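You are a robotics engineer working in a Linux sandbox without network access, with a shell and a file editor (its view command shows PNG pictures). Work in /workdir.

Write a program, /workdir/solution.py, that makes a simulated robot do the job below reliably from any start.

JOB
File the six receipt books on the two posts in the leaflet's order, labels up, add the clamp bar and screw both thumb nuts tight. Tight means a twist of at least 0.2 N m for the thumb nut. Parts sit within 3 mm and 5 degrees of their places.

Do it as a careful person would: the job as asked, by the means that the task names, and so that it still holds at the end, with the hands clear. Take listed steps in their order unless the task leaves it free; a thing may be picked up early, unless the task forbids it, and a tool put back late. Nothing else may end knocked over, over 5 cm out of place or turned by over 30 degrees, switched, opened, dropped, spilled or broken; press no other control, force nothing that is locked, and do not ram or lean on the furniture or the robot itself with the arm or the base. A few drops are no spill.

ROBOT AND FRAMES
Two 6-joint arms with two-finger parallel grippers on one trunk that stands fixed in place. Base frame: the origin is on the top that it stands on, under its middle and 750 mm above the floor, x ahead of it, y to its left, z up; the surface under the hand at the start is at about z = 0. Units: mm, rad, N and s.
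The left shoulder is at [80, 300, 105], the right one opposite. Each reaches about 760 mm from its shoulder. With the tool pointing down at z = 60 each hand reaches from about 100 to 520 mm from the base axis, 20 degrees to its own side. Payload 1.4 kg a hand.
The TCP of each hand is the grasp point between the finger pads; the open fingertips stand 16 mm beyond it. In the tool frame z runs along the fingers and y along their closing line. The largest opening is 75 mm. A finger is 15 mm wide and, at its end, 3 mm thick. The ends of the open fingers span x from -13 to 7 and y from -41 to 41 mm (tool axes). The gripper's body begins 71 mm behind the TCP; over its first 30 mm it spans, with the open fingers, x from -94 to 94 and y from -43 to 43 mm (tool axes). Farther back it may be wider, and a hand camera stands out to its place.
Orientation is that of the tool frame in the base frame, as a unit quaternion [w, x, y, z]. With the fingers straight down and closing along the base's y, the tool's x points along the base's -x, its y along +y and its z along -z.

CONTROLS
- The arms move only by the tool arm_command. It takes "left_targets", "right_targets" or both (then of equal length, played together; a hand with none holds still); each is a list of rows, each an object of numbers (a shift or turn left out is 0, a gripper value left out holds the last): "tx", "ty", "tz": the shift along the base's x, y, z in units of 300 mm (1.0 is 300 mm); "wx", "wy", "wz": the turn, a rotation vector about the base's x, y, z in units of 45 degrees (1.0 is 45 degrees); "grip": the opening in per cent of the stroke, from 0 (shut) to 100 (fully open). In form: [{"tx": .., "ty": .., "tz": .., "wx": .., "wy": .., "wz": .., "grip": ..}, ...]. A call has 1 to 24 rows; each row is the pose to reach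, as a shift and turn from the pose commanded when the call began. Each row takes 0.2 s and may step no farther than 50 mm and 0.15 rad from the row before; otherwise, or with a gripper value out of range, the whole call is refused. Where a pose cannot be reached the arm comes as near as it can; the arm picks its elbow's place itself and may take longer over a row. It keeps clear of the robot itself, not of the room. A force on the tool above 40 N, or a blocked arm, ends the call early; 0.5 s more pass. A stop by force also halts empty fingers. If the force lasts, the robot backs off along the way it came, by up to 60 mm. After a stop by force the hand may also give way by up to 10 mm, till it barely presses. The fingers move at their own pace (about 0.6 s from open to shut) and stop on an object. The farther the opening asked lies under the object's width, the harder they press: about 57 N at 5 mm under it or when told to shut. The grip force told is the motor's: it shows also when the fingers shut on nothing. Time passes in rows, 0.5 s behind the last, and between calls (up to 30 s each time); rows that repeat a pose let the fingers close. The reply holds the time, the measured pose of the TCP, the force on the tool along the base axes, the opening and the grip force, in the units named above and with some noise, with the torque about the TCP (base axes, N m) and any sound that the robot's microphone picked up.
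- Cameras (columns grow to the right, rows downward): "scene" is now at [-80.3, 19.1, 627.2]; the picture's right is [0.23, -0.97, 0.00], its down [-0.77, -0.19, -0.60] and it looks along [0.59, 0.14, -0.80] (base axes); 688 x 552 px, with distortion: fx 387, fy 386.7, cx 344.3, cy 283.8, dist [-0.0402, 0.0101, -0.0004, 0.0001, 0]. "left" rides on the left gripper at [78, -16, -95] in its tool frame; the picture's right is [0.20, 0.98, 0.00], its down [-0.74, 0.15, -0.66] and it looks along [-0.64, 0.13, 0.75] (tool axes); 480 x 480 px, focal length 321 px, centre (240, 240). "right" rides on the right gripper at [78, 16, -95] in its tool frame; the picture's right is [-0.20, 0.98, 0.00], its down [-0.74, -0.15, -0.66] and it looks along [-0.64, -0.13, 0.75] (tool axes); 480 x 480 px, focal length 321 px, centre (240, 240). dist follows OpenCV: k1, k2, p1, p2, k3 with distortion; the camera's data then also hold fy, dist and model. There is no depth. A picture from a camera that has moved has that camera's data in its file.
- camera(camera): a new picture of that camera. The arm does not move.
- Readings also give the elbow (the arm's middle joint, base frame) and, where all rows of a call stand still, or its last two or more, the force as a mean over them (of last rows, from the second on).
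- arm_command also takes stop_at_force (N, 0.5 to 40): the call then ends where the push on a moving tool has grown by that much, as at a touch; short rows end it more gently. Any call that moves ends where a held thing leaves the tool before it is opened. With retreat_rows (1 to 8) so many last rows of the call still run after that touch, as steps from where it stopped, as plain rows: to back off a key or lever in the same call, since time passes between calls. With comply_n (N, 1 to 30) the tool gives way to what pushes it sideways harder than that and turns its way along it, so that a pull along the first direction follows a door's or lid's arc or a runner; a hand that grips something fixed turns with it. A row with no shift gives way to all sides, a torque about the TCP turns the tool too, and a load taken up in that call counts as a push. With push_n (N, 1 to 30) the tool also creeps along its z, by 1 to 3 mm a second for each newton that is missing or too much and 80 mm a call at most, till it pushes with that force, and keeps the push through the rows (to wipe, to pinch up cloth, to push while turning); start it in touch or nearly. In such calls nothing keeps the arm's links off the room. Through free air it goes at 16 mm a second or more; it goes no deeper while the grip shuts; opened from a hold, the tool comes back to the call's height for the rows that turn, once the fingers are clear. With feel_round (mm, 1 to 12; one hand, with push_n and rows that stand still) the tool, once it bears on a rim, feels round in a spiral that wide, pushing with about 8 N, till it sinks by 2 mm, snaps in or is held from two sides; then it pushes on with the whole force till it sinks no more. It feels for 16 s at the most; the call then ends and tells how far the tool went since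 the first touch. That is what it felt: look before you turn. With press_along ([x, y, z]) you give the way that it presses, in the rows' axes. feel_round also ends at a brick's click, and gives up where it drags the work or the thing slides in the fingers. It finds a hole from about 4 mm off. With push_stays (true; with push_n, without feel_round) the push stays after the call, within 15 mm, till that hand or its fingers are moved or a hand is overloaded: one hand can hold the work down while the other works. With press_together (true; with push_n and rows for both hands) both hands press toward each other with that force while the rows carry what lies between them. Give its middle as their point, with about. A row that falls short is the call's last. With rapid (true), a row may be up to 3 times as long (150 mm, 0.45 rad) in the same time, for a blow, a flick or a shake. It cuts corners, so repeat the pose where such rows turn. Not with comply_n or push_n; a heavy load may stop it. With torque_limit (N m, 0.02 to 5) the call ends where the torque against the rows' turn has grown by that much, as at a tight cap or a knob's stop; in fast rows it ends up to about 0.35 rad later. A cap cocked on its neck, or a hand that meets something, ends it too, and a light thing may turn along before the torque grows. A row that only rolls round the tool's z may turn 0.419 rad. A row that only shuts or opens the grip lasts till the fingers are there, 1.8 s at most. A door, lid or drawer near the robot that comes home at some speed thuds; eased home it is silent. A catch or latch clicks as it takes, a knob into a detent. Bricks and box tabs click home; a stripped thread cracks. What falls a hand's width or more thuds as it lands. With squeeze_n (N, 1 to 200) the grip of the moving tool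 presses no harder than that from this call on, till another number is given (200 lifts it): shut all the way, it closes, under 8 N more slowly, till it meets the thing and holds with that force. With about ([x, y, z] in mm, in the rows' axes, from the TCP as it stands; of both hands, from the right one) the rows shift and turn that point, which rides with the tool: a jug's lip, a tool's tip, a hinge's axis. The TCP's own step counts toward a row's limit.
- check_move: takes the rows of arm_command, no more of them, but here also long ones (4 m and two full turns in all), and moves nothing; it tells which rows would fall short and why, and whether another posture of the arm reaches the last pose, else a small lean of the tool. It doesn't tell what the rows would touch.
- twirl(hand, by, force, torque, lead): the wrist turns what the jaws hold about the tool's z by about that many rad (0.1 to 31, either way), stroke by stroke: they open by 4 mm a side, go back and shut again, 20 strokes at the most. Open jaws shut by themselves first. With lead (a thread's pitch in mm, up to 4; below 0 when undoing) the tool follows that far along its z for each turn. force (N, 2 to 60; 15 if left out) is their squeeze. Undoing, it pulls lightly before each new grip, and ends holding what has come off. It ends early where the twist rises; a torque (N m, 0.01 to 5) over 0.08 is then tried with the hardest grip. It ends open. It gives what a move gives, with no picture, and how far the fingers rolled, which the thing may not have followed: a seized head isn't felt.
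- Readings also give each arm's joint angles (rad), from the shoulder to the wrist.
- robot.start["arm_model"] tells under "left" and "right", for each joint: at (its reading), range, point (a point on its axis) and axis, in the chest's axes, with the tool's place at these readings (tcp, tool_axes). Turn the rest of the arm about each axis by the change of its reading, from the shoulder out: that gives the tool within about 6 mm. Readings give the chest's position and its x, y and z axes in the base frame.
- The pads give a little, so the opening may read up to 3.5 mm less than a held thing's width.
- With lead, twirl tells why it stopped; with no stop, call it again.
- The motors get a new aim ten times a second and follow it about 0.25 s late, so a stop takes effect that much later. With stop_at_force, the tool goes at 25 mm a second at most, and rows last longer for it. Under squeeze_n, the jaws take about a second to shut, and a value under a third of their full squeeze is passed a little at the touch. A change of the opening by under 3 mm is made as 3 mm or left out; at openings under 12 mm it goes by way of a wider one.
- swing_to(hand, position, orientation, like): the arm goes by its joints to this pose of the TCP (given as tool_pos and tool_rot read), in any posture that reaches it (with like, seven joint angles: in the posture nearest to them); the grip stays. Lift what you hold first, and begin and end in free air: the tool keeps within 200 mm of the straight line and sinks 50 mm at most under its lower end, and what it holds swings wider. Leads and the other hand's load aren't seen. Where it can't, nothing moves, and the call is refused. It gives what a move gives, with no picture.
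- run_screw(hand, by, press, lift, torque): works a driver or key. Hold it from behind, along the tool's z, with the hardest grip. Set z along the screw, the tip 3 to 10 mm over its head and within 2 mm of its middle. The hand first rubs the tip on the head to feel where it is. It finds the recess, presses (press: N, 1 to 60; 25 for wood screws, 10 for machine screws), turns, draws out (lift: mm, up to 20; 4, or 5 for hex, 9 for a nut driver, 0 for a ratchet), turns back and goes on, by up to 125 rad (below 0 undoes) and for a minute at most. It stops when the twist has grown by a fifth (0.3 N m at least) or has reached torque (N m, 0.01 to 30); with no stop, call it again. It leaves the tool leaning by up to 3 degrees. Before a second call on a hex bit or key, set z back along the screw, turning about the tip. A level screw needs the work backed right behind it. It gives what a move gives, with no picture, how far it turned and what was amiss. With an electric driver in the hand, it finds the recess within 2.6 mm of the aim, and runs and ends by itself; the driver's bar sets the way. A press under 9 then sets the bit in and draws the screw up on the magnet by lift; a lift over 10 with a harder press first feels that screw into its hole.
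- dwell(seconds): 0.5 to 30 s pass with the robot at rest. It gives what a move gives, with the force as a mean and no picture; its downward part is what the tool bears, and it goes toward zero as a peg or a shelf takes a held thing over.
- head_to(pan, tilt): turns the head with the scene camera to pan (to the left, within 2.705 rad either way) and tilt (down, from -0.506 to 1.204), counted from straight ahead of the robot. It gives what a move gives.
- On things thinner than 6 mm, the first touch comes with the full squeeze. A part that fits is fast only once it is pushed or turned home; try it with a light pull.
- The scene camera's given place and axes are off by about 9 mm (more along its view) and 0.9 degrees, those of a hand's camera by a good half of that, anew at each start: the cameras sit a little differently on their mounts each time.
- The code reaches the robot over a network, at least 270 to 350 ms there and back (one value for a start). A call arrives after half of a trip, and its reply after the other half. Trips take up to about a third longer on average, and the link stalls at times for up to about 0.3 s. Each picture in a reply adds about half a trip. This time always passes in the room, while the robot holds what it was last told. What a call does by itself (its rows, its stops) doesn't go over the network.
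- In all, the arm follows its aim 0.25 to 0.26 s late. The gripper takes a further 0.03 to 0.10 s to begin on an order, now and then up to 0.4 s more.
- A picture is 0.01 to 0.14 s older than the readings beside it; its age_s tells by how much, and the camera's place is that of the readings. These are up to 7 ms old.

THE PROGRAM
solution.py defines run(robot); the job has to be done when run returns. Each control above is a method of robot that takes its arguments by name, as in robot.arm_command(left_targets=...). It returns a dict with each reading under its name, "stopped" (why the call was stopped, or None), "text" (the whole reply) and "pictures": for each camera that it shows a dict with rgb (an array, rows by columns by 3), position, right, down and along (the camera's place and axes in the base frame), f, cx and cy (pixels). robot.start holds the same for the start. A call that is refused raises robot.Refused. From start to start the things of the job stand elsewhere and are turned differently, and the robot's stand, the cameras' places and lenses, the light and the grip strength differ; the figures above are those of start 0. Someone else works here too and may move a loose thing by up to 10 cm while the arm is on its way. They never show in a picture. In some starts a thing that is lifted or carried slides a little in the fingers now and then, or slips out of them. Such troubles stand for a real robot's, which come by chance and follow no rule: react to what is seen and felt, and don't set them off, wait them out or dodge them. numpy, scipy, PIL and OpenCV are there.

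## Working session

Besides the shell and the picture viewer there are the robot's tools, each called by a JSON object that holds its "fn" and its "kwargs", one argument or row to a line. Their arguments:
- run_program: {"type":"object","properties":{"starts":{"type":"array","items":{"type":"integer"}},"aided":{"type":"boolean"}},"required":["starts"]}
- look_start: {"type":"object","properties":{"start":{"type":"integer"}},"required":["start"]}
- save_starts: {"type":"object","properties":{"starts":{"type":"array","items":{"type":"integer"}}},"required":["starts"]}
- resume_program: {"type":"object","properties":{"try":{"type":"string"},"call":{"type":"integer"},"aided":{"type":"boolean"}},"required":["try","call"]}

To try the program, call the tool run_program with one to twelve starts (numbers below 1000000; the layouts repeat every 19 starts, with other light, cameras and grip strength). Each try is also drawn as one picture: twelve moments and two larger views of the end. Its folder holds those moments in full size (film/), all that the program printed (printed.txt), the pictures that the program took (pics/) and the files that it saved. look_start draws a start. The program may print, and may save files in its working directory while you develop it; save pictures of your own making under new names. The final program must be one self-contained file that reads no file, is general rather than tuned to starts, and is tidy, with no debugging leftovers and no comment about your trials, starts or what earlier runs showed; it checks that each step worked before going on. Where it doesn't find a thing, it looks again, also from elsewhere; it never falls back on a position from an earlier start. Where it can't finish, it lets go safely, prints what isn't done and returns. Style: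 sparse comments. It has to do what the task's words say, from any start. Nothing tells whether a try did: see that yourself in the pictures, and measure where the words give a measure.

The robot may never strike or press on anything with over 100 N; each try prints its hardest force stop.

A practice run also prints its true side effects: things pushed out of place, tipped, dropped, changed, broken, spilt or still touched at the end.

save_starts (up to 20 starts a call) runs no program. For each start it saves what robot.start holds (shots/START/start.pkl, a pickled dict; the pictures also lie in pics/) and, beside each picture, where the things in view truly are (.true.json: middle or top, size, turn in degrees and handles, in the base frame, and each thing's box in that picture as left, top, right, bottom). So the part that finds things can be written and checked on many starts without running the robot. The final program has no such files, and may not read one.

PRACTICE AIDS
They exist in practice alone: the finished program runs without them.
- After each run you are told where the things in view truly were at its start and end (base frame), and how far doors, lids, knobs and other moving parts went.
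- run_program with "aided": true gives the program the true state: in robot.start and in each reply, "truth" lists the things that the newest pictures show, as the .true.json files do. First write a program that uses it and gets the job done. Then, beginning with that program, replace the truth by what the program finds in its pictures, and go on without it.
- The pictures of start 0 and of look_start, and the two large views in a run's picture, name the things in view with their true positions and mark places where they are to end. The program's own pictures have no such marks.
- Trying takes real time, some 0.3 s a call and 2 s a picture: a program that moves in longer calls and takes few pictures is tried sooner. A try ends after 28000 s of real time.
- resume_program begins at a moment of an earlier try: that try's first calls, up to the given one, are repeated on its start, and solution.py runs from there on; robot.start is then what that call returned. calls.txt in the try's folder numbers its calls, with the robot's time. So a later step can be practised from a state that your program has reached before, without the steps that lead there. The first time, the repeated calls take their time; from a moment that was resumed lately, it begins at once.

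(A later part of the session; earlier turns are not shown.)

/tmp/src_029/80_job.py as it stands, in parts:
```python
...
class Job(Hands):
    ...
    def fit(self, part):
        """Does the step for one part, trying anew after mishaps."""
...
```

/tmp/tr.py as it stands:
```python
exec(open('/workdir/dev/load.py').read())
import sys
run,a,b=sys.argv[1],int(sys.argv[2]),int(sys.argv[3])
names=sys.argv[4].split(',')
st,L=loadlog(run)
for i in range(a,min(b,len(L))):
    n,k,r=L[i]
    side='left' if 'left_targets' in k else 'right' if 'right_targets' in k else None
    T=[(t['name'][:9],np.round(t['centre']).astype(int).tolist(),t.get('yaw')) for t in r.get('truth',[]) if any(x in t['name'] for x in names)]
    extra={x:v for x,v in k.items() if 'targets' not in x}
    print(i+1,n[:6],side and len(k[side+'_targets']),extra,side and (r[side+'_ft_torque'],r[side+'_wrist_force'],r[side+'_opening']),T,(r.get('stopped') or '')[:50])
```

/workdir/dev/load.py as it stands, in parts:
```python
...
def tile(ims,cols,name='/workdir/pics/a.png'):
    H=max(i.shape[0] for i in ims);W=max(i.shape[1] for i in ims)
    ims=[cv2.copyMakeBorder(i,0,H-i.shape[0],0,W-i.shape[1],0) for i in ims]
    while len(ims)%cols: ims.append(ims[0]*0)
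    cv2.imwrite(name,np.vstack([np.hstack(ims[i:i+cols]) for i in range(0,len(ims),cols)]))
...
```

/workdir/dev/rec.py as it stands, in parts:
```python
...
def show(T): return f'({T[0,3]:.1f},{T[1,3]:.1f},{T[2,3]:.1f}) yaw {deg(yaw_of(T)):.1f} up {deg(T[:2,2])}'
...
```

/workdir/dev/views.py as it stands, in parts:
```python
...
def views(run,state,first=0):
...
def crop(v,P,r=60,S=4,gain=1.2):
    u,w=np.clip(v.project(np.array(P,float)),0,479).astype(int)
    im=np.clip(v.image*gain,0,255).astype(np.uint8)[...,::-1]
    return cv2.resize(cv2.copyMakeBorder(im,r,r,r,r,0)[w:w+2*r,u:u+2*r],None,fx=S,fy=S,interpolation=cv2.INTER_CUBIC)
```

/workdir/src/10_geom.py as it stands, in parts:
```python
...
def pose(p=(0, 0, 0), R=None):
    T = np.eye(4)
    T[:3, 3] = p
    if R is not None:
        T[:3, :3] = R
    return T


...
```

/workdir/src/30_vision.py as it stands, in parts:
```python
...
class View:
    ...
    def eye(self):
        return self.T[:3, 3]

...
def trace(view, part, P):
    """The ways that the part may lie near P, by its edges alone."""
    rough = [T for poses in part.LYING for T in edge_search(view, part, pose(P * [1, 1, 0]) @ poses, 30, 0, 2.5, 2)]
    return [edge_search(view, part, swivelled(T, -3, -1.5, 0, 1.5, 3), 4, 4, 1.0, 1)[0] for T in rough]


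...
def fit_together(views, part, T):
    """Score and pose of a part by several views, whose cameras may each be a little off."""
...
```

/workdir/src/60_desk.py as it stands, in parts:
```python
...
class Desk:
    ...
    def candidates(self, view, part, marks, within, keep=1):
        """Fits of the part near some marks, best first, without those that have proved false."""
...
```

```bash
cd /workdir && python3 /tmp/tr.py 029_start277 207 262 clamp 2>&1 | cut -c1-220 | head -60; cat dev/load.py; cat dev/views.py; cat src/30_vision.py
```

```text
208 arm_co 22 {} ([0.0, 0.08, -0.09], [6.1, 0.8, 2.8], 74.6) [('clamp bar', [371, 278, 8], -1.0)] 
209 camera None {'camera': 'left'} None [('clamp bar', [371, 278, 8], -1.0)] 
210 arm_co 14 {} ([0.06, 0.05, 0.06], [5.3, -1.4, 4.3], 74.6) [('clamp bar', [371, 278, 8], -1.0)] 
211 camera None {'camera': 'left'} None [('clamp bar', [371, 278, 8], -1.0)] 
212 arm_co 23 {} ([-0.03, 0.01, -0.03], [0.8, 0.9, 1.0], 74.6) [('clamp bar', [371, 278, 8], -1.0)] 
213 camera None {'camera': 'scene'} None [('clamp bar', [371, 278, 8], -1.0)] 
214 arm_co 17 {} ([0.0, 0.07, -0.03], [5.9, -0.6, 2.4], 74.6) [('clamp bar', [371, 278, 8], -1.0)] 
215 camera None {'camera': 'left'} None [('clamp bar', [371, 278, 8], -1.0)] 
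216 arm_co 2 {} ([-0.04, 0.08, 0.07], [2.2, -0.7, 0.3], 74.6) [('clamp bar', [371, 278, 8], -1.0)] 
217 camera None {'camera': 'left'} None [('clamp bar', [371, 278, 8], -1.0)] 
218 arm_co 1 {} ([0.06, -0.04, 0.05], [0.3, -1.3, -1.7], 25.7) [('clamp bar', [371, 278, 8], -1.0)] 
219 arm_co 4 {} ([0.04, 0.05, 0.03], [0.8, -0.2, 1.3], 19.7) [('clamp bar', [371, 278, 8], -1.0)] 
220 arm_co 12 {} ([0.03, -0.01, 0.01], [0.2, -0.7, -0.2], 19.7) [('clamp bar', [371, 278, 8], -1.0)] 
221 arm_co 12 {} ([0.02, 0.0, -0.03], [0.7, -0.4, 0.7], 19.7) [('clamp bar', [371, 278, 8], -1.0)] 
222 arm_co 1 {'squeeze_n': 40.0} ([-0.03, 0.02, 0.01], [0.0, -0.2, 0.4], 0.0) [('clamp bar', [371, 278, 8], -1.0)] 
223 arm_co 4 {} ([-0.02, -0.1, -0.03], [-1.1, 0.4, -4.8], 0.0) [('clamp bar', [371, 278, 8], -1.0)] 
224 camera None {'camera': 'left'} None [('clamp bar', [371, 278, 8], -1.0)] 
225 arm_co 24 {} ([0.05, 0.09, -0.07], [-0.1, 1.6, 4.3], 0.0) [('clamp bar', [371, 278, 8], -1.0)] 
226 arm_co 1 {} ([0.04, 0.11, -0.04], [1.0, 0.3, 2.0], 0.0) [('clamp bar', [371, 278, 8], -1.0)] 
227 arm_co 4 {} ([0.06, 0.1, -0.07], [3.6, 0.2, 0.1], 0.0) [('clamp bar', [371, 278, 8], -1.0)] 
228 arm_co 4 {} ([-0.01, 0.1, -0.09], [0.4, 2.0, 5.9], 0.0) [('clamp bar', [371, 278, 8], -1.0)] 
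229 arm_co 1 {} ([-0.07, -0.04, -0.04], [-0.2, 0.7, 0.2], 13.9) [('clamp bar', [371, 278, 8], -1.0)] 
230 arm_co 3 {} ([0.03, -0.04, 0.09], [0.4, -1.4, -2.4], 13.9) [('clamp bar', [371, 278, 8], -1.0)] 
231 arm_co 11 {} ([-0.08, -0.06, 0.0], [-1.9, 2.8, -3.2], 74.9) [('clamp bar', [371, 278, 8], -1.0)] 
232 camera None {'camera': 'left'} None [('clamp bar', [371, 278, 8], -1.0)] 
233 arm_co 14 {} ([-0.06, -0.03, 0.07], [-2.3, 1.6, -3.0], 74.9) [('clamp bar', [371, 278, 8], -1.0)] 
234 camera None {'camera': 'left'} None [('clamp bar', [371, 278, 8], -1.0)] 
235 arm_co 22 {} ([0.07, 0.13, -0.05], [1.5, 0.1, 3.9], 74.9) [('clamp bar', [371, 278, 8], -1.0)] 
236 camera None {'camera': 'left'} None [('clamp bar', [371, 278, 8], -1.0)] 
237 arm_co 20 {} ([0.06, 0.06, 0.03], [2.2, -1.5, 1.0], 74.9) [('clamp bar', [371, 278, 8], -1.0)] 
238 camera None {'camera': 'left'} None [('clamp bar', [371, 278, 8], -1.0)] 
239 arm_co 24 {} ([0.01, 0.01, -0.02], [1.2, 0.0, -0.1], 74.9) [('clamp bar', [371, 278, 8], -1.0)] 
240 arm_co 1 {} ([-0.11, 0.02, -0.05], [0.0, 1.0, 2.3], 74.9) [('clamp bar', [371, 278, 8], -1.0)] 
241 camera None {'camera': 'scene'} None [('clamp bar', [371, 278, 8], -1.0)] 
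242 dwell None {'seconds': 0.5} None [('clamp bar', [371, 278, 8], -1.0)] 
243 dwell None {'seconds': 0.5} None [('clamp bar', [371, 278, 8], -1.0)] 
244 camera None {'camera': 'scene'} None [('clamp bar', [371, 278, 8], -1.0)] 
245 arm_co 15 {} ([0.02, 0.03, -0.02], [1.8, 0.9, 0.6], 74.9) [('clamp bar', [371, 278, 8], -1.0)] 
246 camera None {'camera': 'left'} None [('clamp bar', [371, 278, 8], -1.0)] 
247 arm_co 14 {} ([0.03, 0.03, 0.0], [0.9, 1.1, 2.1], 74.9) [('clamp bar', [371, 278, 8], -1.0)] 
248 camera None {'camera': 'left'} None [('clamp bar', [371, 278, 8], -1.0)] 
249 arm_co 22 {} ([-0.01, 0.01, 0.01], [0.8, 1.5, 1.6], 74.9) [('clamp bar', [371, 278, 8], -1.0)] 
250 camera None {'camera': 'scene'} None [('clamp bar', [371, 278, 8], -1.0)] 
251 arm_co 17 {} ([-0.02, 0.09, -0.06], [2.2, 0.9, 4.1], 74.9) [('clamp bar', [371, 278, 8], -1.0)] 
252 camera None {'camera': 'left'} None [('clamp bar', [371, 278, 8], -1.0)] 
253 arm_co 3 {} ([0.05, 0.08, 0.03], [3.2, -0.1, 1.3], 74.9) [('clamp bar', [371, 278, 8], -1.0)] 
254 camera None {'camera': 'left'} None [('clamp bar', [371, 278, 8], -1.0)] 
255 arm_co 1 {} ([0.06, 0.1, 0.02], [6.5, 0.2, 1.0], 54.0) [('clamp bar', [371, 278, 8], -1.0)] 
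256 arm_co 4 {} ([0.01, 0.03, -0.01], [0.5, 0.4, 0.6], 19.9) [('clamp bar', [371, 278, 8], -1.0)] 
257 arm_co 12 {} ([-0.02, 0.03, -0.02], [0.3, 0.5, 0.3], 19.9) [('clamp bar', [371, 278, 8], -1.0)] 
258 arm_co 12 {} ([0.01, 0.01, -0.02], [-0.6, 1.3, -1.2], 19.9) [('clamp bar', [371, 278, 8], -1.0)] 
259 arm_co 1 {'squeeze_n': 40.0} ([0.0, 0.04, 0.02], [0.4, -0.9, 0.3], 3.1) [('clamp bar', [371, 281, 10], -1.0)] 
260 arm_co 4 {} ([0.0, -0.03, 0.05], [-0.8, -0.2, -2.6], 3.1) [('clamp bar', [370, 281, 41], -2.0)] 
261 camera None {'camera': 'left'} None [('clamp bar', [370, 281, 42], -2.0)] 
262 arm_co 24 {} ([0.09, 0.1, 0.0], [1.0, 1.2, 0.7], 3.1) [('clamp bar', [246, 55, 117], -3.0)] 
import glob,pickle,json,re,time
for _f in sorted(glob.glob('/workdir/src/*.py')): exec(compile(open(_f).read(),_f,'exec'))
np.set_printoptions(linewidth=200,suppress=True,precision=2)
deg=np.degrees
def unpack(r):
    for p in r.get('pictures',{}).values():
        if p['rgb'].ndim<3: p['rgb']=cv2.imdecode(p['rgb'],1)
    return r
def loadlog(run):
    st,log=pickle.load(open(glob.glob(f'/workdir/runs/{run}*/log.pkl')[0],'rb'))
    return unpack(st),[(n,k,unpack(r)) for n,k,r in log]
class Fake:
    def __init__(s,st): s.start=st
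    def camera(s,camera): return s.next
def replay(run):
    """yields (call number, arm, picture) with arm state updated"""
    st,log=loadlog(run);rb=Fake(st);arms={h:Arm(rb,h) for h in('left','right')};out=[]
    for i,(n,k,r) in enumerate(log):
        if n=='camera':
            c=k['camera']
            if c=='scene': out.append((i,c,None,None,r['pictures'][c]))
            else:
                rb.next=r;p=arms[c].look();out.append((i,c,arms[c].q.copy(),arms[c].opening,p))
        elif 'left_tool_pos' in r:
            for a in arms.values():a.note(r)
    return arms,out
def draw(view,part,T,im=None,S=2,col=(0,255,0)):
    if im is None:
        im=cv2.resize(np.clip(view.image,0,255).astype(np.uint8)[...,::-1],None,fx=S,fy=S,interpolation=cv2.INTER_CUBIC)
    E=outline_in(view,part,T);uv=view.project(apply(T,E[:,:3]));ok=view.visible(uv)
    for (u,v),o in zip(uv,ok): cv2.circle(im,(int(((u+.5)*S-.5)*8),int(((v+.5)*S-.5)*8)),8,col if o else (0,0,255),-1,cv2.LINE_AA,3)
    return im
def show(T): return f'({T[0,3]:.1f},{T[1,3]:.1f},{T[2,3]:.1f}) yaw {deg(yaw_of(T)):.1f} up {deg(T[:2,2])}'
def tile(ims,cols,name='/workdir/pics/a.png'):
    H=max(i.shape[0] for i in ims);W=max(i.shape[1] for i in ims)
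    ims=[cv2.copyMakeBorder(i,0,H-i.shape[0],0,W-i.shape[1],0) for i in ims]
    while len(ims)%cols: ims.append(ims[0]*0)
    cv2.imwrite(name,np.vstack([np.hstack(ims[i:i+cols]) for i in range(0,len(ims),cols)]))
def g6(x): return np.r_[x[:3], deg(x[3:])].round(1)
class End(Exception): pass
class Play:
    """plays a log back in order, skipping calls that are not asked for"""
    class Refused(Exception): pass
    def __init__(s,run): s.start,s.log=loadlog(run);s.i=0
    def __getattr__(s,name):
        def call(**kw):
            if s.i>=len(s.log): raise End()
            n,k,r=s.log[s.i]
            if n!=name:
                if name=='check_move': return {'text':''}
                if n=='check_move': s.i+=1;return call(**kw)
                if name=='arm_command': return next(r for n,k,r in s.log[s.i-1::-1] if 'left_tool_pos' in r)
                s.i+=1;return call(**kw)
            s.i+=1;return r
        return call
def log(*a):
    if VERBOSE: print(*a)
VERBOSE=True
exec(open('/workdir/dev/load.py').read()); exec(open('/workdir/dev/geofit.py').read())
exec(open('/workdir/dev/rec.py').read())
class R0:
    def __init__(s,st): s.start=st; s.start0=st
    def dwell(s,seconds): return s.start0
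    def camera(s,camera): return s.next
def views(run,state,first=0):
    st,log=loadlog(run); rb=R0(st)
    job=restore(Job,rb,glob.glob(f'/workdir/runs/{run}*/{state}')[0] if not state.startswith('/') else state)
    V=[]
    for a in job.arms: a.held={}
    for i,(n,k,r) in enumerate(log):
        if n=='camera' and k['camera']!='scene':
            rb.next=r; a=job.arms[k['camera']=='right']; v=job.look(a); v.tool=a.pose; v.i=i; v.truth=r.get('truth',[]); v.side=a.side; v.opening=a.opening
            if i>=first: V.append(v)
        elif 'left_tool_pos' in r:
            for a in job.arms: a.note(r)
    return job,V
def crop(v,P,r=60,S=4,gain=1.2):
    u,w=np.clip(v.project(np.array(P,float)),0,479).astype(int)
    im=np.clip(v.image*gain,0,255).astype(np.uint8)[...,::-1]
    return cv2.resize(cv2.copyMakeBorder(im,r,r,r,r,0)[w:w+2*r,u:u+2*r],None,fx=S,fy=S,interpolation=cv2.INTER_CUBIC)


DESK_COLOUR, BOARD_COLOUR = np.array([[160.0, 163.0, 140.0], [165.0, 130.0, 88.0]])
FINGER_TIP = np.array([5.0, 1.5, 16.0])
FINGER_SECTIONS = [(16, -6, 7, 2.5), (-14, -23, 7, 9), (-62, -75, 8, 30)]


def ramp(x, at, width):
    return np.clip((x - at) / width + 0.5, 0, 1)


def sample(image, uv):
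    uv = np.asarray(uv, np.float32)
    return cv2.remap(image, uv, None, cv2.INTER_LINEAR, borderMode=cv2.BORDER_REPLICATE)


def off_colour(pixels, colour=DESK_COLOUR):
    return norm((pixels + 1) / (pixels + 1).sum(-1, keepdims=True) - colour / colour.sum(), axis=-1)


class View:
    """A picture with the pose of its camera."""

    def __init__(self, picture, T):
        self.T = T
        self.focal = np.array([picture['f'], picture.get('fy', picture['f'])])
        self.centre = np.array([picture['cx'], picture['cy']]) - 0.5
        self.dist = np.array(picture.get('dist', np.zeros(5)), float)
        self.raw = cv2.GaussianBlur(picture['rgb'].astype(np.float32), (0, 0), 0.6)
        self.size = np.array(self.raw.shape[1::-1])
        self.blocked = np.zeros(self.raw.shape[:2], np.uint8)
        self.solids = {}

    def desk_pixels(self):
        """A sample of the pixels that lie over the work area."""
        v, u = np.mgrid[0:self.size[1]:3, 0:self.size[0]:3].reshape(2, -1)
        keep = (self.blocked[v, u] == 0) & in_work_area(self.ground(np.c_[u, v], 0))
        return self.raw[v[keep], u[keep]]

    def balance(self, cast):
        """Takes out the camera's colour cast and sets the brightness by the desk top."""
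        pixels = self.desk_pixels() * cast
        desk = pixels[(off_colour(pixels) < 0.022) & (pixels.mean(1) > 60)]
        level = DESK_COLOUR.mean() / np.median(desk.mean(1)) if len(desk) > 400 else 1.1
        self.image = self.raw * np.float32(cast * level)
        self.hue, self.saturation, self.value = cv2.split(cv2.cvtColor(self.image / 255, cv2.COLOR_RGB2HSV))
        self.maps = {}
        return self

    @property
    def eye(self):
        return self.T[:3, 3]

    def project(self, P):
        C = (P - self.eye) @ self.T[:3, :3]
        xy = np.clip(C[..., :2] / np.maximum(C[..., 2:], 1), -20, 20)
        if self.dist.any():
            r2 = np.minimum((xy ** 2).sum(-1, keepdims=True), 3)
            xy = xy * (1 + self.dist[0] * r2 + self.dist[1] * r2 ** 2)
        return xy * self.focal + self.centre

    def ground(self, uv, z):
        """Where the pixels' rays meet the height z."""
        xy = (uv - self.centre) / self.focal
        r2 = (xy ** 2).sum(-1, keepdims=True)
        xy = xy / (1 + self.dist[0] * r2 + self.dist[1] * r2 ** 2)
        ray = np.concatenate([xy, np.ones_like(r2)], -1) @ self.T[:3, :3].T
        return self.eye + ray * (z - self.eye[2]) / np.minimum(ray[..., 2:], -1e-3)

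    def visible(self, uv):
        within = ((uv > 3) & (uv < self.size - 4)).all(-1)
        u, v = np.moveaxis(np.clip(np.rint(uv), 0, self.size - 1).astype(int), -1, 0)
        return within & (self.blocked[v, u] == 0)

    def cover(self, P, grow=3):
        hull = cv2.convexHull(np.rint(self.project(P)).astype(np.int32))
        cv2.fillConvexPoly(self.blocked, hull, 1)
        cv2.polylines(self.blocked, [hull], True, 1, 2 * grow + 1)

    def cover_hand(self, tool, opening, grow=3):
        for side in (-1, 1):
            rings = [corners([x0, opening / 2, z], [x1, opening / 2 + thick, z]) * [1, side, 1]
                     for z, x0, x1, thick in FINGER_SECTIONS]
            for pair in zip(rings, rings[1:]):
                self.cover(apply(tool, np.vstack(pair)), grow)
        self.cover(apply(tool, corners([-90, -62, -90], [14, 62, -60])), grow)

    def tinted(self, hue, width, saturation):
        key = (hue, width, saturation)
        if key not in self.maps:
            off = abs((self.hue - hue + 180) % 360 - 180)
            self.maps[key] = np.float32(ramp(-off, -width, 4) * ramp(self.saturation, saturation, 0.1)
                                        * ramp(self.value, 0.09, 0.06))
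        return self.maps[key]

    def gradients(self, blur):
        if blur not in self.maps:
            soft = cv2.GaussianBlur(self.image, (0, 0), blur)
            self.maps[blur] = [cv2.Sobel(soft, -1, dx, 1 - dx, scale=blur / 8) for dx in (1, 0)]
        return self.maps[blur]

    def dark(self):
        if 'dark' not in self.maps:
            warm = self.image[..., 0] - self.image[..., 2]
            self.maps['dark'] = np.float32(ramp(-self.value, -0.34, 0.14) * ramp(-abs(warm + 4), -22, 12))
        return self.maps['dark']


def in_work_area(P):
    x, y = P[..., 0], abs(P[..., 1])
    return (x > 70) & (np.hypot(x - 60, y - 300) < 580) & (y < 600) & (np.hypot(x - 60, y - 300) > 65)


def colour_cast(views):
    """The channel gains that give the desk top its own colour."""
    pixels = np.vstack([view.desk_pixels() for view in views])
    pixels, cast = pixels[(pixels.mean(1) > 80) & (pixels.mean(1) < 200)], np.ones(3)
    for spread in (0.1, 0.06, 0.04, 0.025, 0.02):
        desk = pixels[off_colour(pixels * cast) < spread]
        if len(desk) > 100:
            cast = np.median(DESK_COLOUR / (desk + 1) * desk.mean(1, keepdims=True), 0) / DESK_COLOUR.mean()
    return cast


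# An outline is an array of samples: point, tangent, inward direction, and what is known of the edge there:
# 1 that the part's colour ends, 2 that it ends or gets lighter, -1 that it gets darker outward, 0 nothing.

def line(a, b, inward, spacing=3.0, bounds=True):
    a, b = np.array(a, float), np.array(b, float)
    length = norm(b - a)
    steps = np.linspace(1.5, length - 1.5, max(2, int(length / spacing)))
    rest = np.r_[(b - a) / length, inward, bounds]
    return np.c_[a + np.outer(steps, rest[:3]), np.tile(rest, (len(steps), 1))]


def ring(centre, radius, outward, count=12, bounds=True):
    a = np.arange(count) * 2 * np.pi / count
    N = np.c_[np.cos(a), np.sin(a), 0 * a]
    return np.c_[centre + radius * N, np.cross(Z, N), N * (1 if outward else -1), np.full(count, bounds)]


def rod_side(a, b, radius, eye, toward, spacing=3.0, bounds=True):
    """The outline of a round rod on the side given by toward."""
    a, b = np.array(a, float), np.array(b, float)
    sight = (eye - a) - unit(b - a) * ((eye - a) @ unit(b - a))
    side = unit(np.cross(b - a, sight))
    side *= 1 if side @ toward >= 0 else -1
    lean = min(radius / norm(sight), 0.9)
    out = side * np.sqrt(1 - lean ** 2) + unit(sight) * lean
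    return line(a + radius * out, b + radius * out, -out, spacing, bounds)


def box_outline(lo, hi, bevel, eye, spacing=3.0, bounds=True, slant=0.0):
    """The outline of the faces that look toward the eye by more than slant, a cosine."""
    lo, hi = np.array(lo, float) + bevel, np.array(hi, float) - bevel
    edges = []
    for i in range(3):
        j, k = (i + 1) % 3, (i + 2) % 3
        for sj, sk in itertools.product((-1, 1), repeat=2):
            a, b, toward = lo.copy(), hi.copy(), np.zeros(3)
            a[j] = b[j] = hi[j] if sj > 0 else lo[j]
            a[k] = b[k] = hi[k] if sk > 0 else lo[k]
            toward[j], toward[k] = sj, sk
            faces = toward * (eye - a) > bevel + slant * norm(eye - (lo + hi) / 2)
            if faces[j] != faces[k] and hi[i] - lo[i] > 4:
                edges.append(rod_side(a, b, bevel, eye, toward, spacing, bounds))
    return np.vstack(edges + [np.zeros((0, 10))])


def behind(P, eye, lo, hi):
    """Which points a box hides from the eye."""
    d = P - eye + 1e-9
    t0, t1 = (np.array(lo) - eye) / d, (np.array(hi) - eye) / d
    enter, leave = np.minimum(t0, t1).max(1), np.maximum(t0, t1).min(1)
    return (enter < leave) & (enter < 1) & (leave > 0)


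def outline_in(view, part, T):
    E = part.outline(apply(inv(T), view.eye))
    for other, S in view.solids.items():
        if other is not part:
            for lo, hi in other.boxes:
                E = E[~behind(apply(inv(S) @ T, E[:, :3]), apply(inv(S), view.eye), lo - 1, hi + 1)]
    return E


def shown(view, part, T):
    """The points of the part's outline that the view shows, in the part's frame."""
    P = outline_in(view, part, T)[:, :3]
    return P[view.visible(view.project(apply(T, P)))]


def across(view, T, E):
    """The samples' pixels and unit normals that point into the part."""
    uv = view.project(apply(T, E[:, :3]))
    t = unit(view.project(apply(T, E[:, :3] + 0.3 * E[:, 3:6])) - uv)
    n = np.c_[-t[:, 1], t[:, 0]]
    inward = view.project(apply(T, E[:, :3] + 0.3 * E[:, 6:9])) - uv
    return uv, t, n * np.where((inward * n).sum(1) < 0, -1, 1)[:, None]


def search(view, part, poses, span, step, keep=3):
    """The best of these poses, each shifted over the desk, by how well the part's colour fills its outline."""
    colour = part.colour(view)
    grid = np.arange(-span, span + 0.1, step)
    shifts = np.array([[x, y, 0] for x in grid for y in grid])
    scale = view.focal[0] / norm(poses[0][:3, 3] - view.eye)
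    soft = cv2.GaussianBlur(colour, (0, 0), max(0.5, 0.35 * step * scale))
    found = []
    for T in poses:
        E = outline_in(view, part, T)
        E = E[E[:, 9] > 0]
        E = E[::max(1, len(E) // 60)]
        if len(E) < 8:
            continue
        n = across(view, T, E)[2] * max(1.2, min(0.7 * step, 3) * scale)
        uv = view.project(apply(T, E[:, :3]) + shifts[:, None])
        score = np.where(view.visible(uv), sample(soft, uv + n) - sample(soft, uv - n), 0.08).mean(1)
        found.append((score.max(), pose(shifts[score.argmax()]) @ T))
    return sorted(found, key=lambda f: -f[0])[:keep]


def edge_search(view, part, poses, span, rise, step, keep=4):
    """The best few of these poses, each shifted about, by how well edges run along the part's outline."""
    grid = np.arange(-span, span + 0.1, step)
    shifts = np.array(list(itertools.product(grid, grid, np.arange(-rise, rise + 0.1, 2 * step))))
    found = []
    for T in poses:
        E = outline_in(view, part, T)
        uv, _, n = across(view, T, E)
        near = (abs(uv - view.centre) < view.centre + 30).all(1)
        if near.sum() < 8:
            continue
        uv = view.project(apply(T, E[near, :3]) + shifts[:, None])
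        slope = sum(sample(g, uv) * n[near, i, None] for i, g in enumerate(view.gradients(max(1.0, 1.2 * step))))
        score = np.where(view.visible(uv), np.tanh(norm(slope, axis=2) / 12), 0.25).mean(1)
        for _ in range(keep):
            best = shifts[score.argmax()]
            found.append((score.max(), pose(best) @ T))
            score[norm((shifts - best) * [1, 1, 0.3], axis=1) < 2.2 * step] = 0
    return [T for _, T in sorted(found, key=lambda f: -f[0])[:keep]] or poses[:1]


def swivelled(T, *angles):
    return [moved(T, np.r_[0, 0, 0, 0, 0, rad(angle)]) for angle in angles]


def trace(view, part, P):
    """The ways that the part may lie near P, by its edges alone."""
    rough = [T for poses in part.LYING for T in edge_search(view, part, pose(P * [1, 1, 0]) @ poses, 30, 0, 2.5, 2)]
    return [edge_search(view, part, swivelled(T, -3, -1.5, 0, 1.5, 3), 4, 4, 1.0, 1)[0] for T in rough]


def find_edges(view, part, T, reach):
    """For each sample of the outline, the likeliest edge within reach pixels and its weight."""
    E = outline_in(view, part, T)
    uv, t, n = across(view, T, E)
    seen = view.visible(uv)
    E, uv, t, n = E[seen], uv[seen], t[seen], n[seen]
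    if not len(E):
        return E, uv, n, np.zeros(0)
    s = np.arange(-reach - 2, reach + 2.1, 0.5)
    grid = uv[:, None] + s[:, None] * n[:, None]
    profile = sum(sample(view.image, grid + a * t[:, None]) for a in (-1, 0, 1)) / 3
    slope = norm(profile[:, 2:] - profile[:, :-2], axis=2)
    colour = sample(part.colour(view), grid)
    darkens = (profile[:, 6:-2] - profile[:, 2:-6]).sum(2) > 0
    kind = E[:, 9:]
    ends = colour[:, 8:] * (1 - 0.9 * colour[:, :-8] * (darkens | (kind == 1)))
    ends = np.where(kind > 0, ends, darkens | (kind == 0))
    score = slope[:, 3:-3] * ends
    best = (score * np.exp(-0.5 * (s[4:-4] / (reach + 0.5)) ** 2)).argmax(1)
    rows = np.arange(len(E))
    peak = slope[rows[:, None], best[:, None] + np.arange(7)]
    peak = np.maximum(peak - 0.55 * peak.max(1, keepdims=True), 0) + 1e-9
    edge = uv + n * (s[4:-4][best] + 0.5 * (peak @ np.arange(-3, 4)) / peak.sum(1))[:, None]
    return E, edge, n, np.clip((score[rows, best] - 4) / 10, 0, 1) * view.visible(edge)


class Fit:
    """A part's pose fitted to the edges in some views.

    prior is a pose, sigma its spread: shifts (mm) and turns (degrees) in the base's axes."""

    PIXEL_NOISE = 0.6

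    def __init__(self, views, part, T, reaches=(8, 5, 3, 2, 2), prior=None, sigma=(30, 30, 10, 10, 10, 20)):
        prior = T if prior is None else prior
        stiffness = np.diag(1 / np.r_[sigma[:3], rad(sigma[3:])] ** 2)
        for reach in reaches:
            found = [(view,) + find_edges(view, part, T, reach) for view in views]
            strength = np.concatenate([f[4] for f in found])
            for i in range(4):
                r, J = map(np.concatenate, zip(*[self.misfit(T, *f[:4]) for f in found]))
                w = strength / (1 + (r / max(0.7, reach / (1 + i))) ** 2) ** 2
                noise = max(self.PIXEL_NOISE, reach / 3) ** 2
                self.information = J.T @ (J * w[:, None]) / noise
                pull = J.T @ (w * r) / noise + stiffness @ gap(prior, T)
                T = moved(T, -np.linalg.solve(self.information + stiffness, pull))
        self.T, self.count, self.oddness = T, len(r), gap(prior, T) @ stiffness @ gap(prior, T)
        self.score = strength @ (abs(r) < 1.1) / max(self.count, 12)

    def covariance(self, shift, degrees):
        """The pose's spread, with that of the camera's own place added."""
        own = 6 * np.linalg.inv(self.information + np.diag([1e-3] * 3 + [1] * 3))
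        return own + np.diag(np.repeat([shift, rad(degrees)], 3) ** 2)

    @staticmethod
    def misfit(T, view, E, edge, n):
        P = apply(T, E[:, :3])
        uv = view.project(P)
        grad = np.stack([((view.project(P + 0.05 * axis) - uv) * n).sum(1) for axis in (X, Y, Z)], 1) / 0.05
        return ((uv - edge) * n).sum(1), np.c_[grad, np.cross(P - T[:3, 3], grad)]


def best_fit(view, part, starts, prior, sigma):
    fits = [Fit([view], part, T, (5, 3, 2, 2), prior, sigma) for T in starts]
    return max(fits, key=lambda fit: fit.score - 0.01 * fit.oddness)


def fit_together(views, part, T):
    """Score and pose of a part by several views, whose cameras may each be a little off."""
    fits = [Fit([view], part, T, (5, 3, 2, 2), sigma=(5, 5, 4, 8, 8, 8)) for view in views]
    weights = [np.linalg.inv(fit.covariance(2.0, 0.7)) for fit in fits]
    T = moved(T, np.linalg.solve(sum(weights), sum(W @ gap(T, fit.T) for W, fit in zip(weights, fits))))
    fits = [Fit([view], part, T, (5, 3, 2), sigma=(3, 3, 3, 1, 1, 1)) for view in views]
    score = np.mean([0.3 + (fit.score - 0.3) * min(1, 1.3 * fit.count / len(outline_in(view, part, T)))
                     for view, fit in zip(views, fits)])
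    return score - 0.04 * max(0, -3 - part.bottom(T)), T


def patches(view, part, floor):
    """Where the colour patches that may be the part lie, if it rests at about that height."""
    mask = np.uint8((part.colour(view) > 0.5) & (view.blocked == 0))
    mask = cv2.morphologyEx(mask, cv2.MORPH_OPEN, np.ones((3, 3), np.uint8))
    _, labels, stats, middles = cv2.connectedComponentsWithStats(mask)
    found = []
    for label in np.nonzero(stats[1:, 4] >= 16)[0] + 1:
        P = view.ground(middles[label], floor + 15)
        size = stats[label, 4] * (norm(P - view.eye) / view.focal[0]) ** 2 / part.AREA
        if in_work_area(P) and 0.15 < size < 6:
            found.append((abs(np.log(size)), P))
            if size > 1.6:
                pixels = np.argwhere(labels == label)[:, ::-1]
                along = (pixels - middles[label]) @ np.linalg.svd(pixels - middles[label], False)[2][0]
                found += [(1, view.ground(pixels[half].mean(0), floor + 15)) for half in (along < 0, along > 0)]
    return [P - Z * 15 for _, P in sorted(found, key=lambda f: f[0])]


def match(view, part, P):
    """Fits of the ways the part may lie near P, best first."""
    found = [guess for poses in part.LYING
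             for guess in search(view, part, pose(P) @ poses, part.SPAN, part.STEP, max(2, 4 // len(part.LYING)))]
    scale = view.focal[0] / norm(P - view.eye)
    reaches = (8, 5, 3, 2, 2) if scale * part.STEP > 2.5 else (4, 3, 2, 2)
    fits = [Fit([view], part, T, reaches, sigma=(30, 30, 4, 3, 3, 20)) for filled, T in found if filled > 0.2]
    return sorted(fits, key=lambda fit: -fit.score)
```

```bash
cd /workdir && cat > /tmp/v277.py <<'EOF'
exec(open('/workdir/dev/views.py').read())
job,V=views('029_start277','state_207.pkl',207)
V=[v for v in V if v.i in (208,210,214,216,245,247,251,253)]
tile([crop(v,[375,280,8],110,2,1.3) for v in V],4)
for v in V: print(v.i,v.eye.round(), v.T[:3,2].round(2))
EOF
python3 /tmp/v277.py
```

```text
208 [294. 202. 243.] [ 0.53  0.51 -0.68]
210 [265. 332. 182.] [ 0.75 -0.42 -0.52]
214 [354. 253. 184.] [ 0.67  0.21 -0.71]
216 [356. 251. 140.] [ 0.71  0.22 -0.67]
245 [303. 215. 240.] [ 0.5   0.54 -0.68]
247 [333. 341. 215.] [ 0.55 -0.37 -0.75]
251 [300. 270. 195.] [ 0.65  0.14 -0.75]
253 [286. 288. 157.] [ 0.64  0.05 -0.77]
```

View /workdir/pics/a.png

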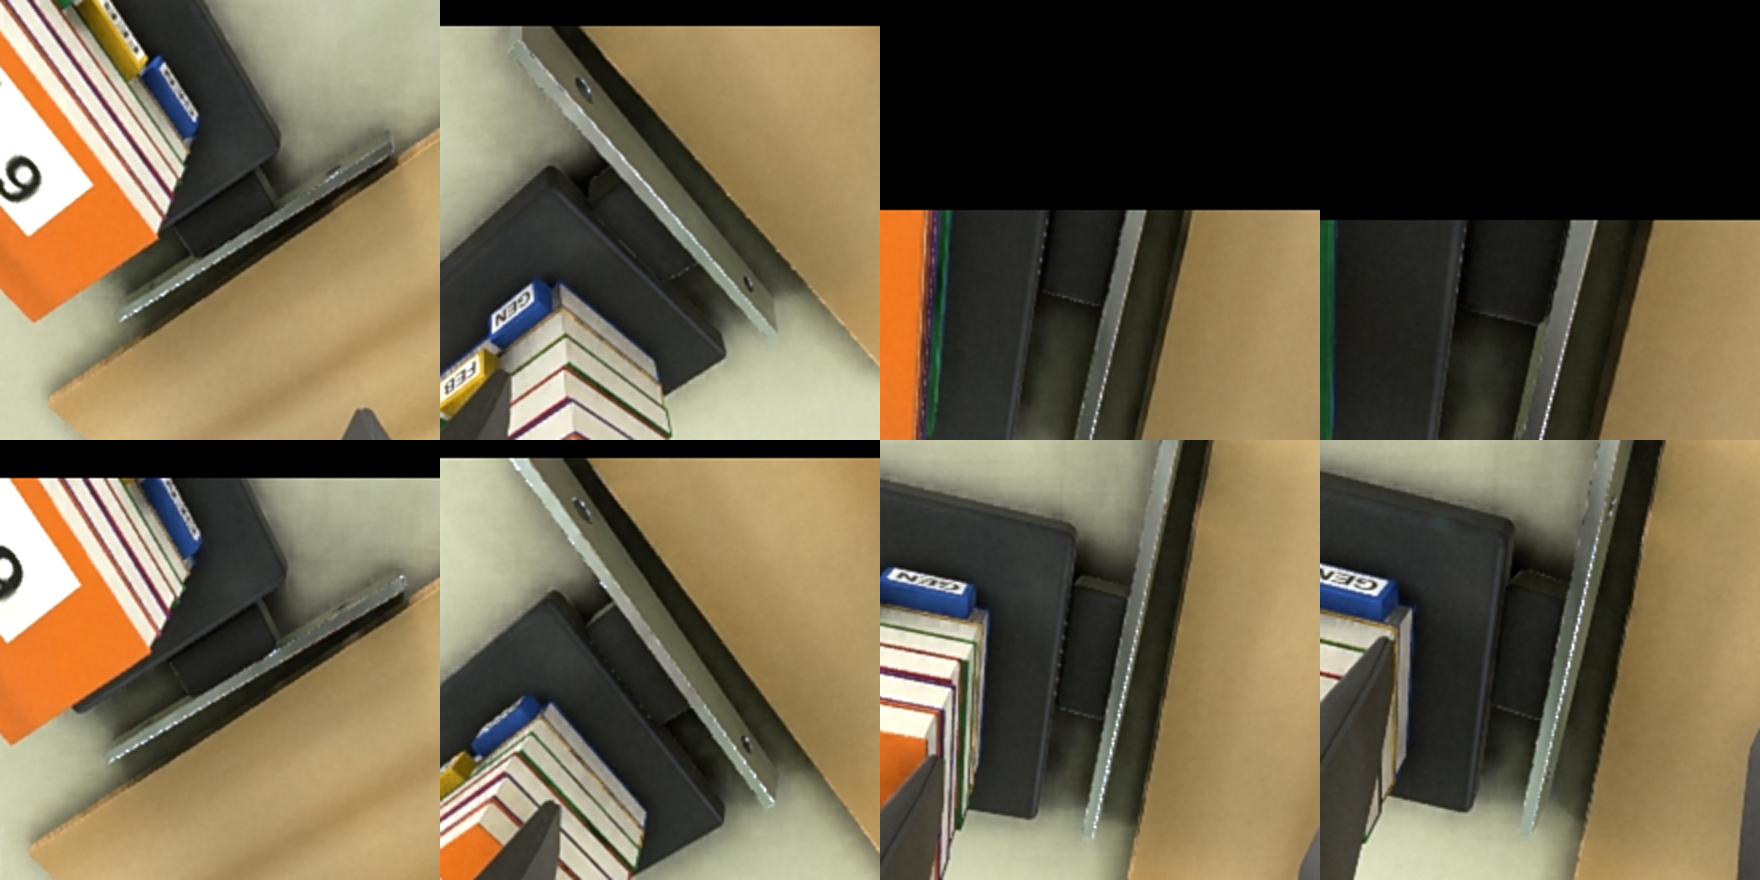

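```bash
cd /workdir && cat > /tmp/v277b.py <<'EOF'
exec(open('/workdir/dev/views.py').read())
job,V=views('029_start277','state_207.pkl',207)
bar=job.bar
for ids,P in (((208,210),np.array([395.73,275.24,14.])),((245,247),np.array([401.17,292.49,11.51]))):
    vs=[v for v in V if v.i in ids]
    t=time.time()
    guesses=[fit.T for view in vs for fit in job.candidates(view,bar,P[None,:2],130,3)[:4]]
    guesses+=[T for view in vs for T in trace(view,bar,P)]
    found=[fit_together(vs,bar,T) for T in guesses]
    print('time',time.time()-t,len(guesses))
    s,T=max(found,key=lambda f:f[0]); print(s,show(T))
    t=time.time()
    for d in range(-48,49,6):
        s2,T2=fit_together(vs,bar,T@pose(X*d)); print(d,round(s2,2),show(T2))
    print('time',time.time()-t)
EOF
python3 /tmp/v277b.py
```

```text
time 6.07999062538147 20
0.6285162 (400.1,288.5,15.3) yaw 0.0 up [  0.24 -56.95]
-48 0.8 (353.9,288.3,12.4) yaw -0.3 up [ -0.32 -57.22]
-42 0.8 (357.3,288.3,11.7) yaw -0.4 up [ -0.37 -57.22]
-36 0.76 (361.6,289.1,16.7) yaw -0.3 up [ -0.23 -56.9 ]
-30 0.89 (370.0,288.4,12.2) yaw -0.3 up [ -0.26 -57.19]
-24 0.78 (376.6,288.2,11.2) yaw -0.5 up [ -0.45 -57.23]
-18 0.79 (377.0,288.5,12.3) yaw -0.3 up [ -0.22 -57.18]
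-12 0.69 (389.4,287.9,12.2) yaw -0.1 up [ -0.07 -57.24]
-6 0.68 (392.7,288.3,13.6) yaw -0.1 up [  0.03 -57.18]
0 0.68 (403.9,288.0,9.9) yaw 0.6 up [  0.59 -57.28]
6 0.63 (401.8,288.6,15.6) yaw 0.4 up [  0.69 -56.99]
12 0.44 (413.6,288.1,11.7) yaw 0.6 up [  0.68 -57.29]
18 0.44 (415.1,287.9,11.1) yaw 0.7 up [  0.67 -57.29]
24 0.43 (425.0,288.0,12.7) yaw 0.4 up [  0.45 -57.28]
30 0.26 (431.7,289.1,16.2) yaw 1.2 up [  1.62 -57.08]
36 0.22 (436.1,289.8,16.9) yaw 1.8 up [  2.67 -56.77]
42 0.2 (440.6,290.0,18.8) yaw 1.8 up [  2.85 -56.82]
48 0.17 (448.1,290.1,19.6) yaw 1.9 up [  2.91 -56.83]
time 0.557819128036499
time 5.374110460281372 20
0.604911 (404.2,287.6,20.6) yaw -0.3 up [ -0.35 -54.02]
-48 0.75 (358.0,287.8,19.0) yaw -0.3 up [ -0.7  -53.94]
-42 0.76 (361.9,287.9,20.3) yaw -0.3 up [ -0.12 -53.92]
-36 0.86 (369.8,287.7,18.8) yaw -0.4 up [ -1.   -53.97]
-30 0.83 (373.4,287.7,19.7) yaw -0.4 up [ -0.36 -53.95]
-24 0.7 (381.2,287.6,19.6) yaw -0.4 up [ -0.51 -53.99]
-18 0.69 (385.1,287.6,21.2) yaw -0.3 up [ -0.14 -53.94]
-12 0.65 (391.2,287.5,20.2) yaw -0.4 up [ -0.36 -53.96]
-6 0.59 (400.1,287.4,21.5) yaw -0.3 up [ -0.27 -53.94]
0 0.6 (404.1,287.5,21.1) yaw -0.4 up [ -0.32 -53.99]
6 0.51 (409.3,287.4,20.4) yaw -0.4 up [ -0.46 -54.01]
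12 0.45 (414.5,287.4,20.7) yaw -0.4 up [ -0.36 -54.09]
18 0.4 (421.5,287.5,19.9) yaw -0.3 up [ -0.22 -53.97]
24 0.35 (427.7,287.3,19.6) yaw -0.4 up [ -0.42 -54.07]
30 0.31 (432.7,287.3,19.6) yaw -0.4 up [ -0.22 -53.97]
36 0.26 (440.2,287.2,19.4) yaw -0.5 up [ -0.27 -53.9 ]
42 0.19 (448.2,287.3,19.1) yaw -0.3 up [  0.05 -53.73]
48 0.17 (453.0,287.3,19.2) yaw -0.4 up [  0.01 -53.77]
time 0.5696115493774414
```

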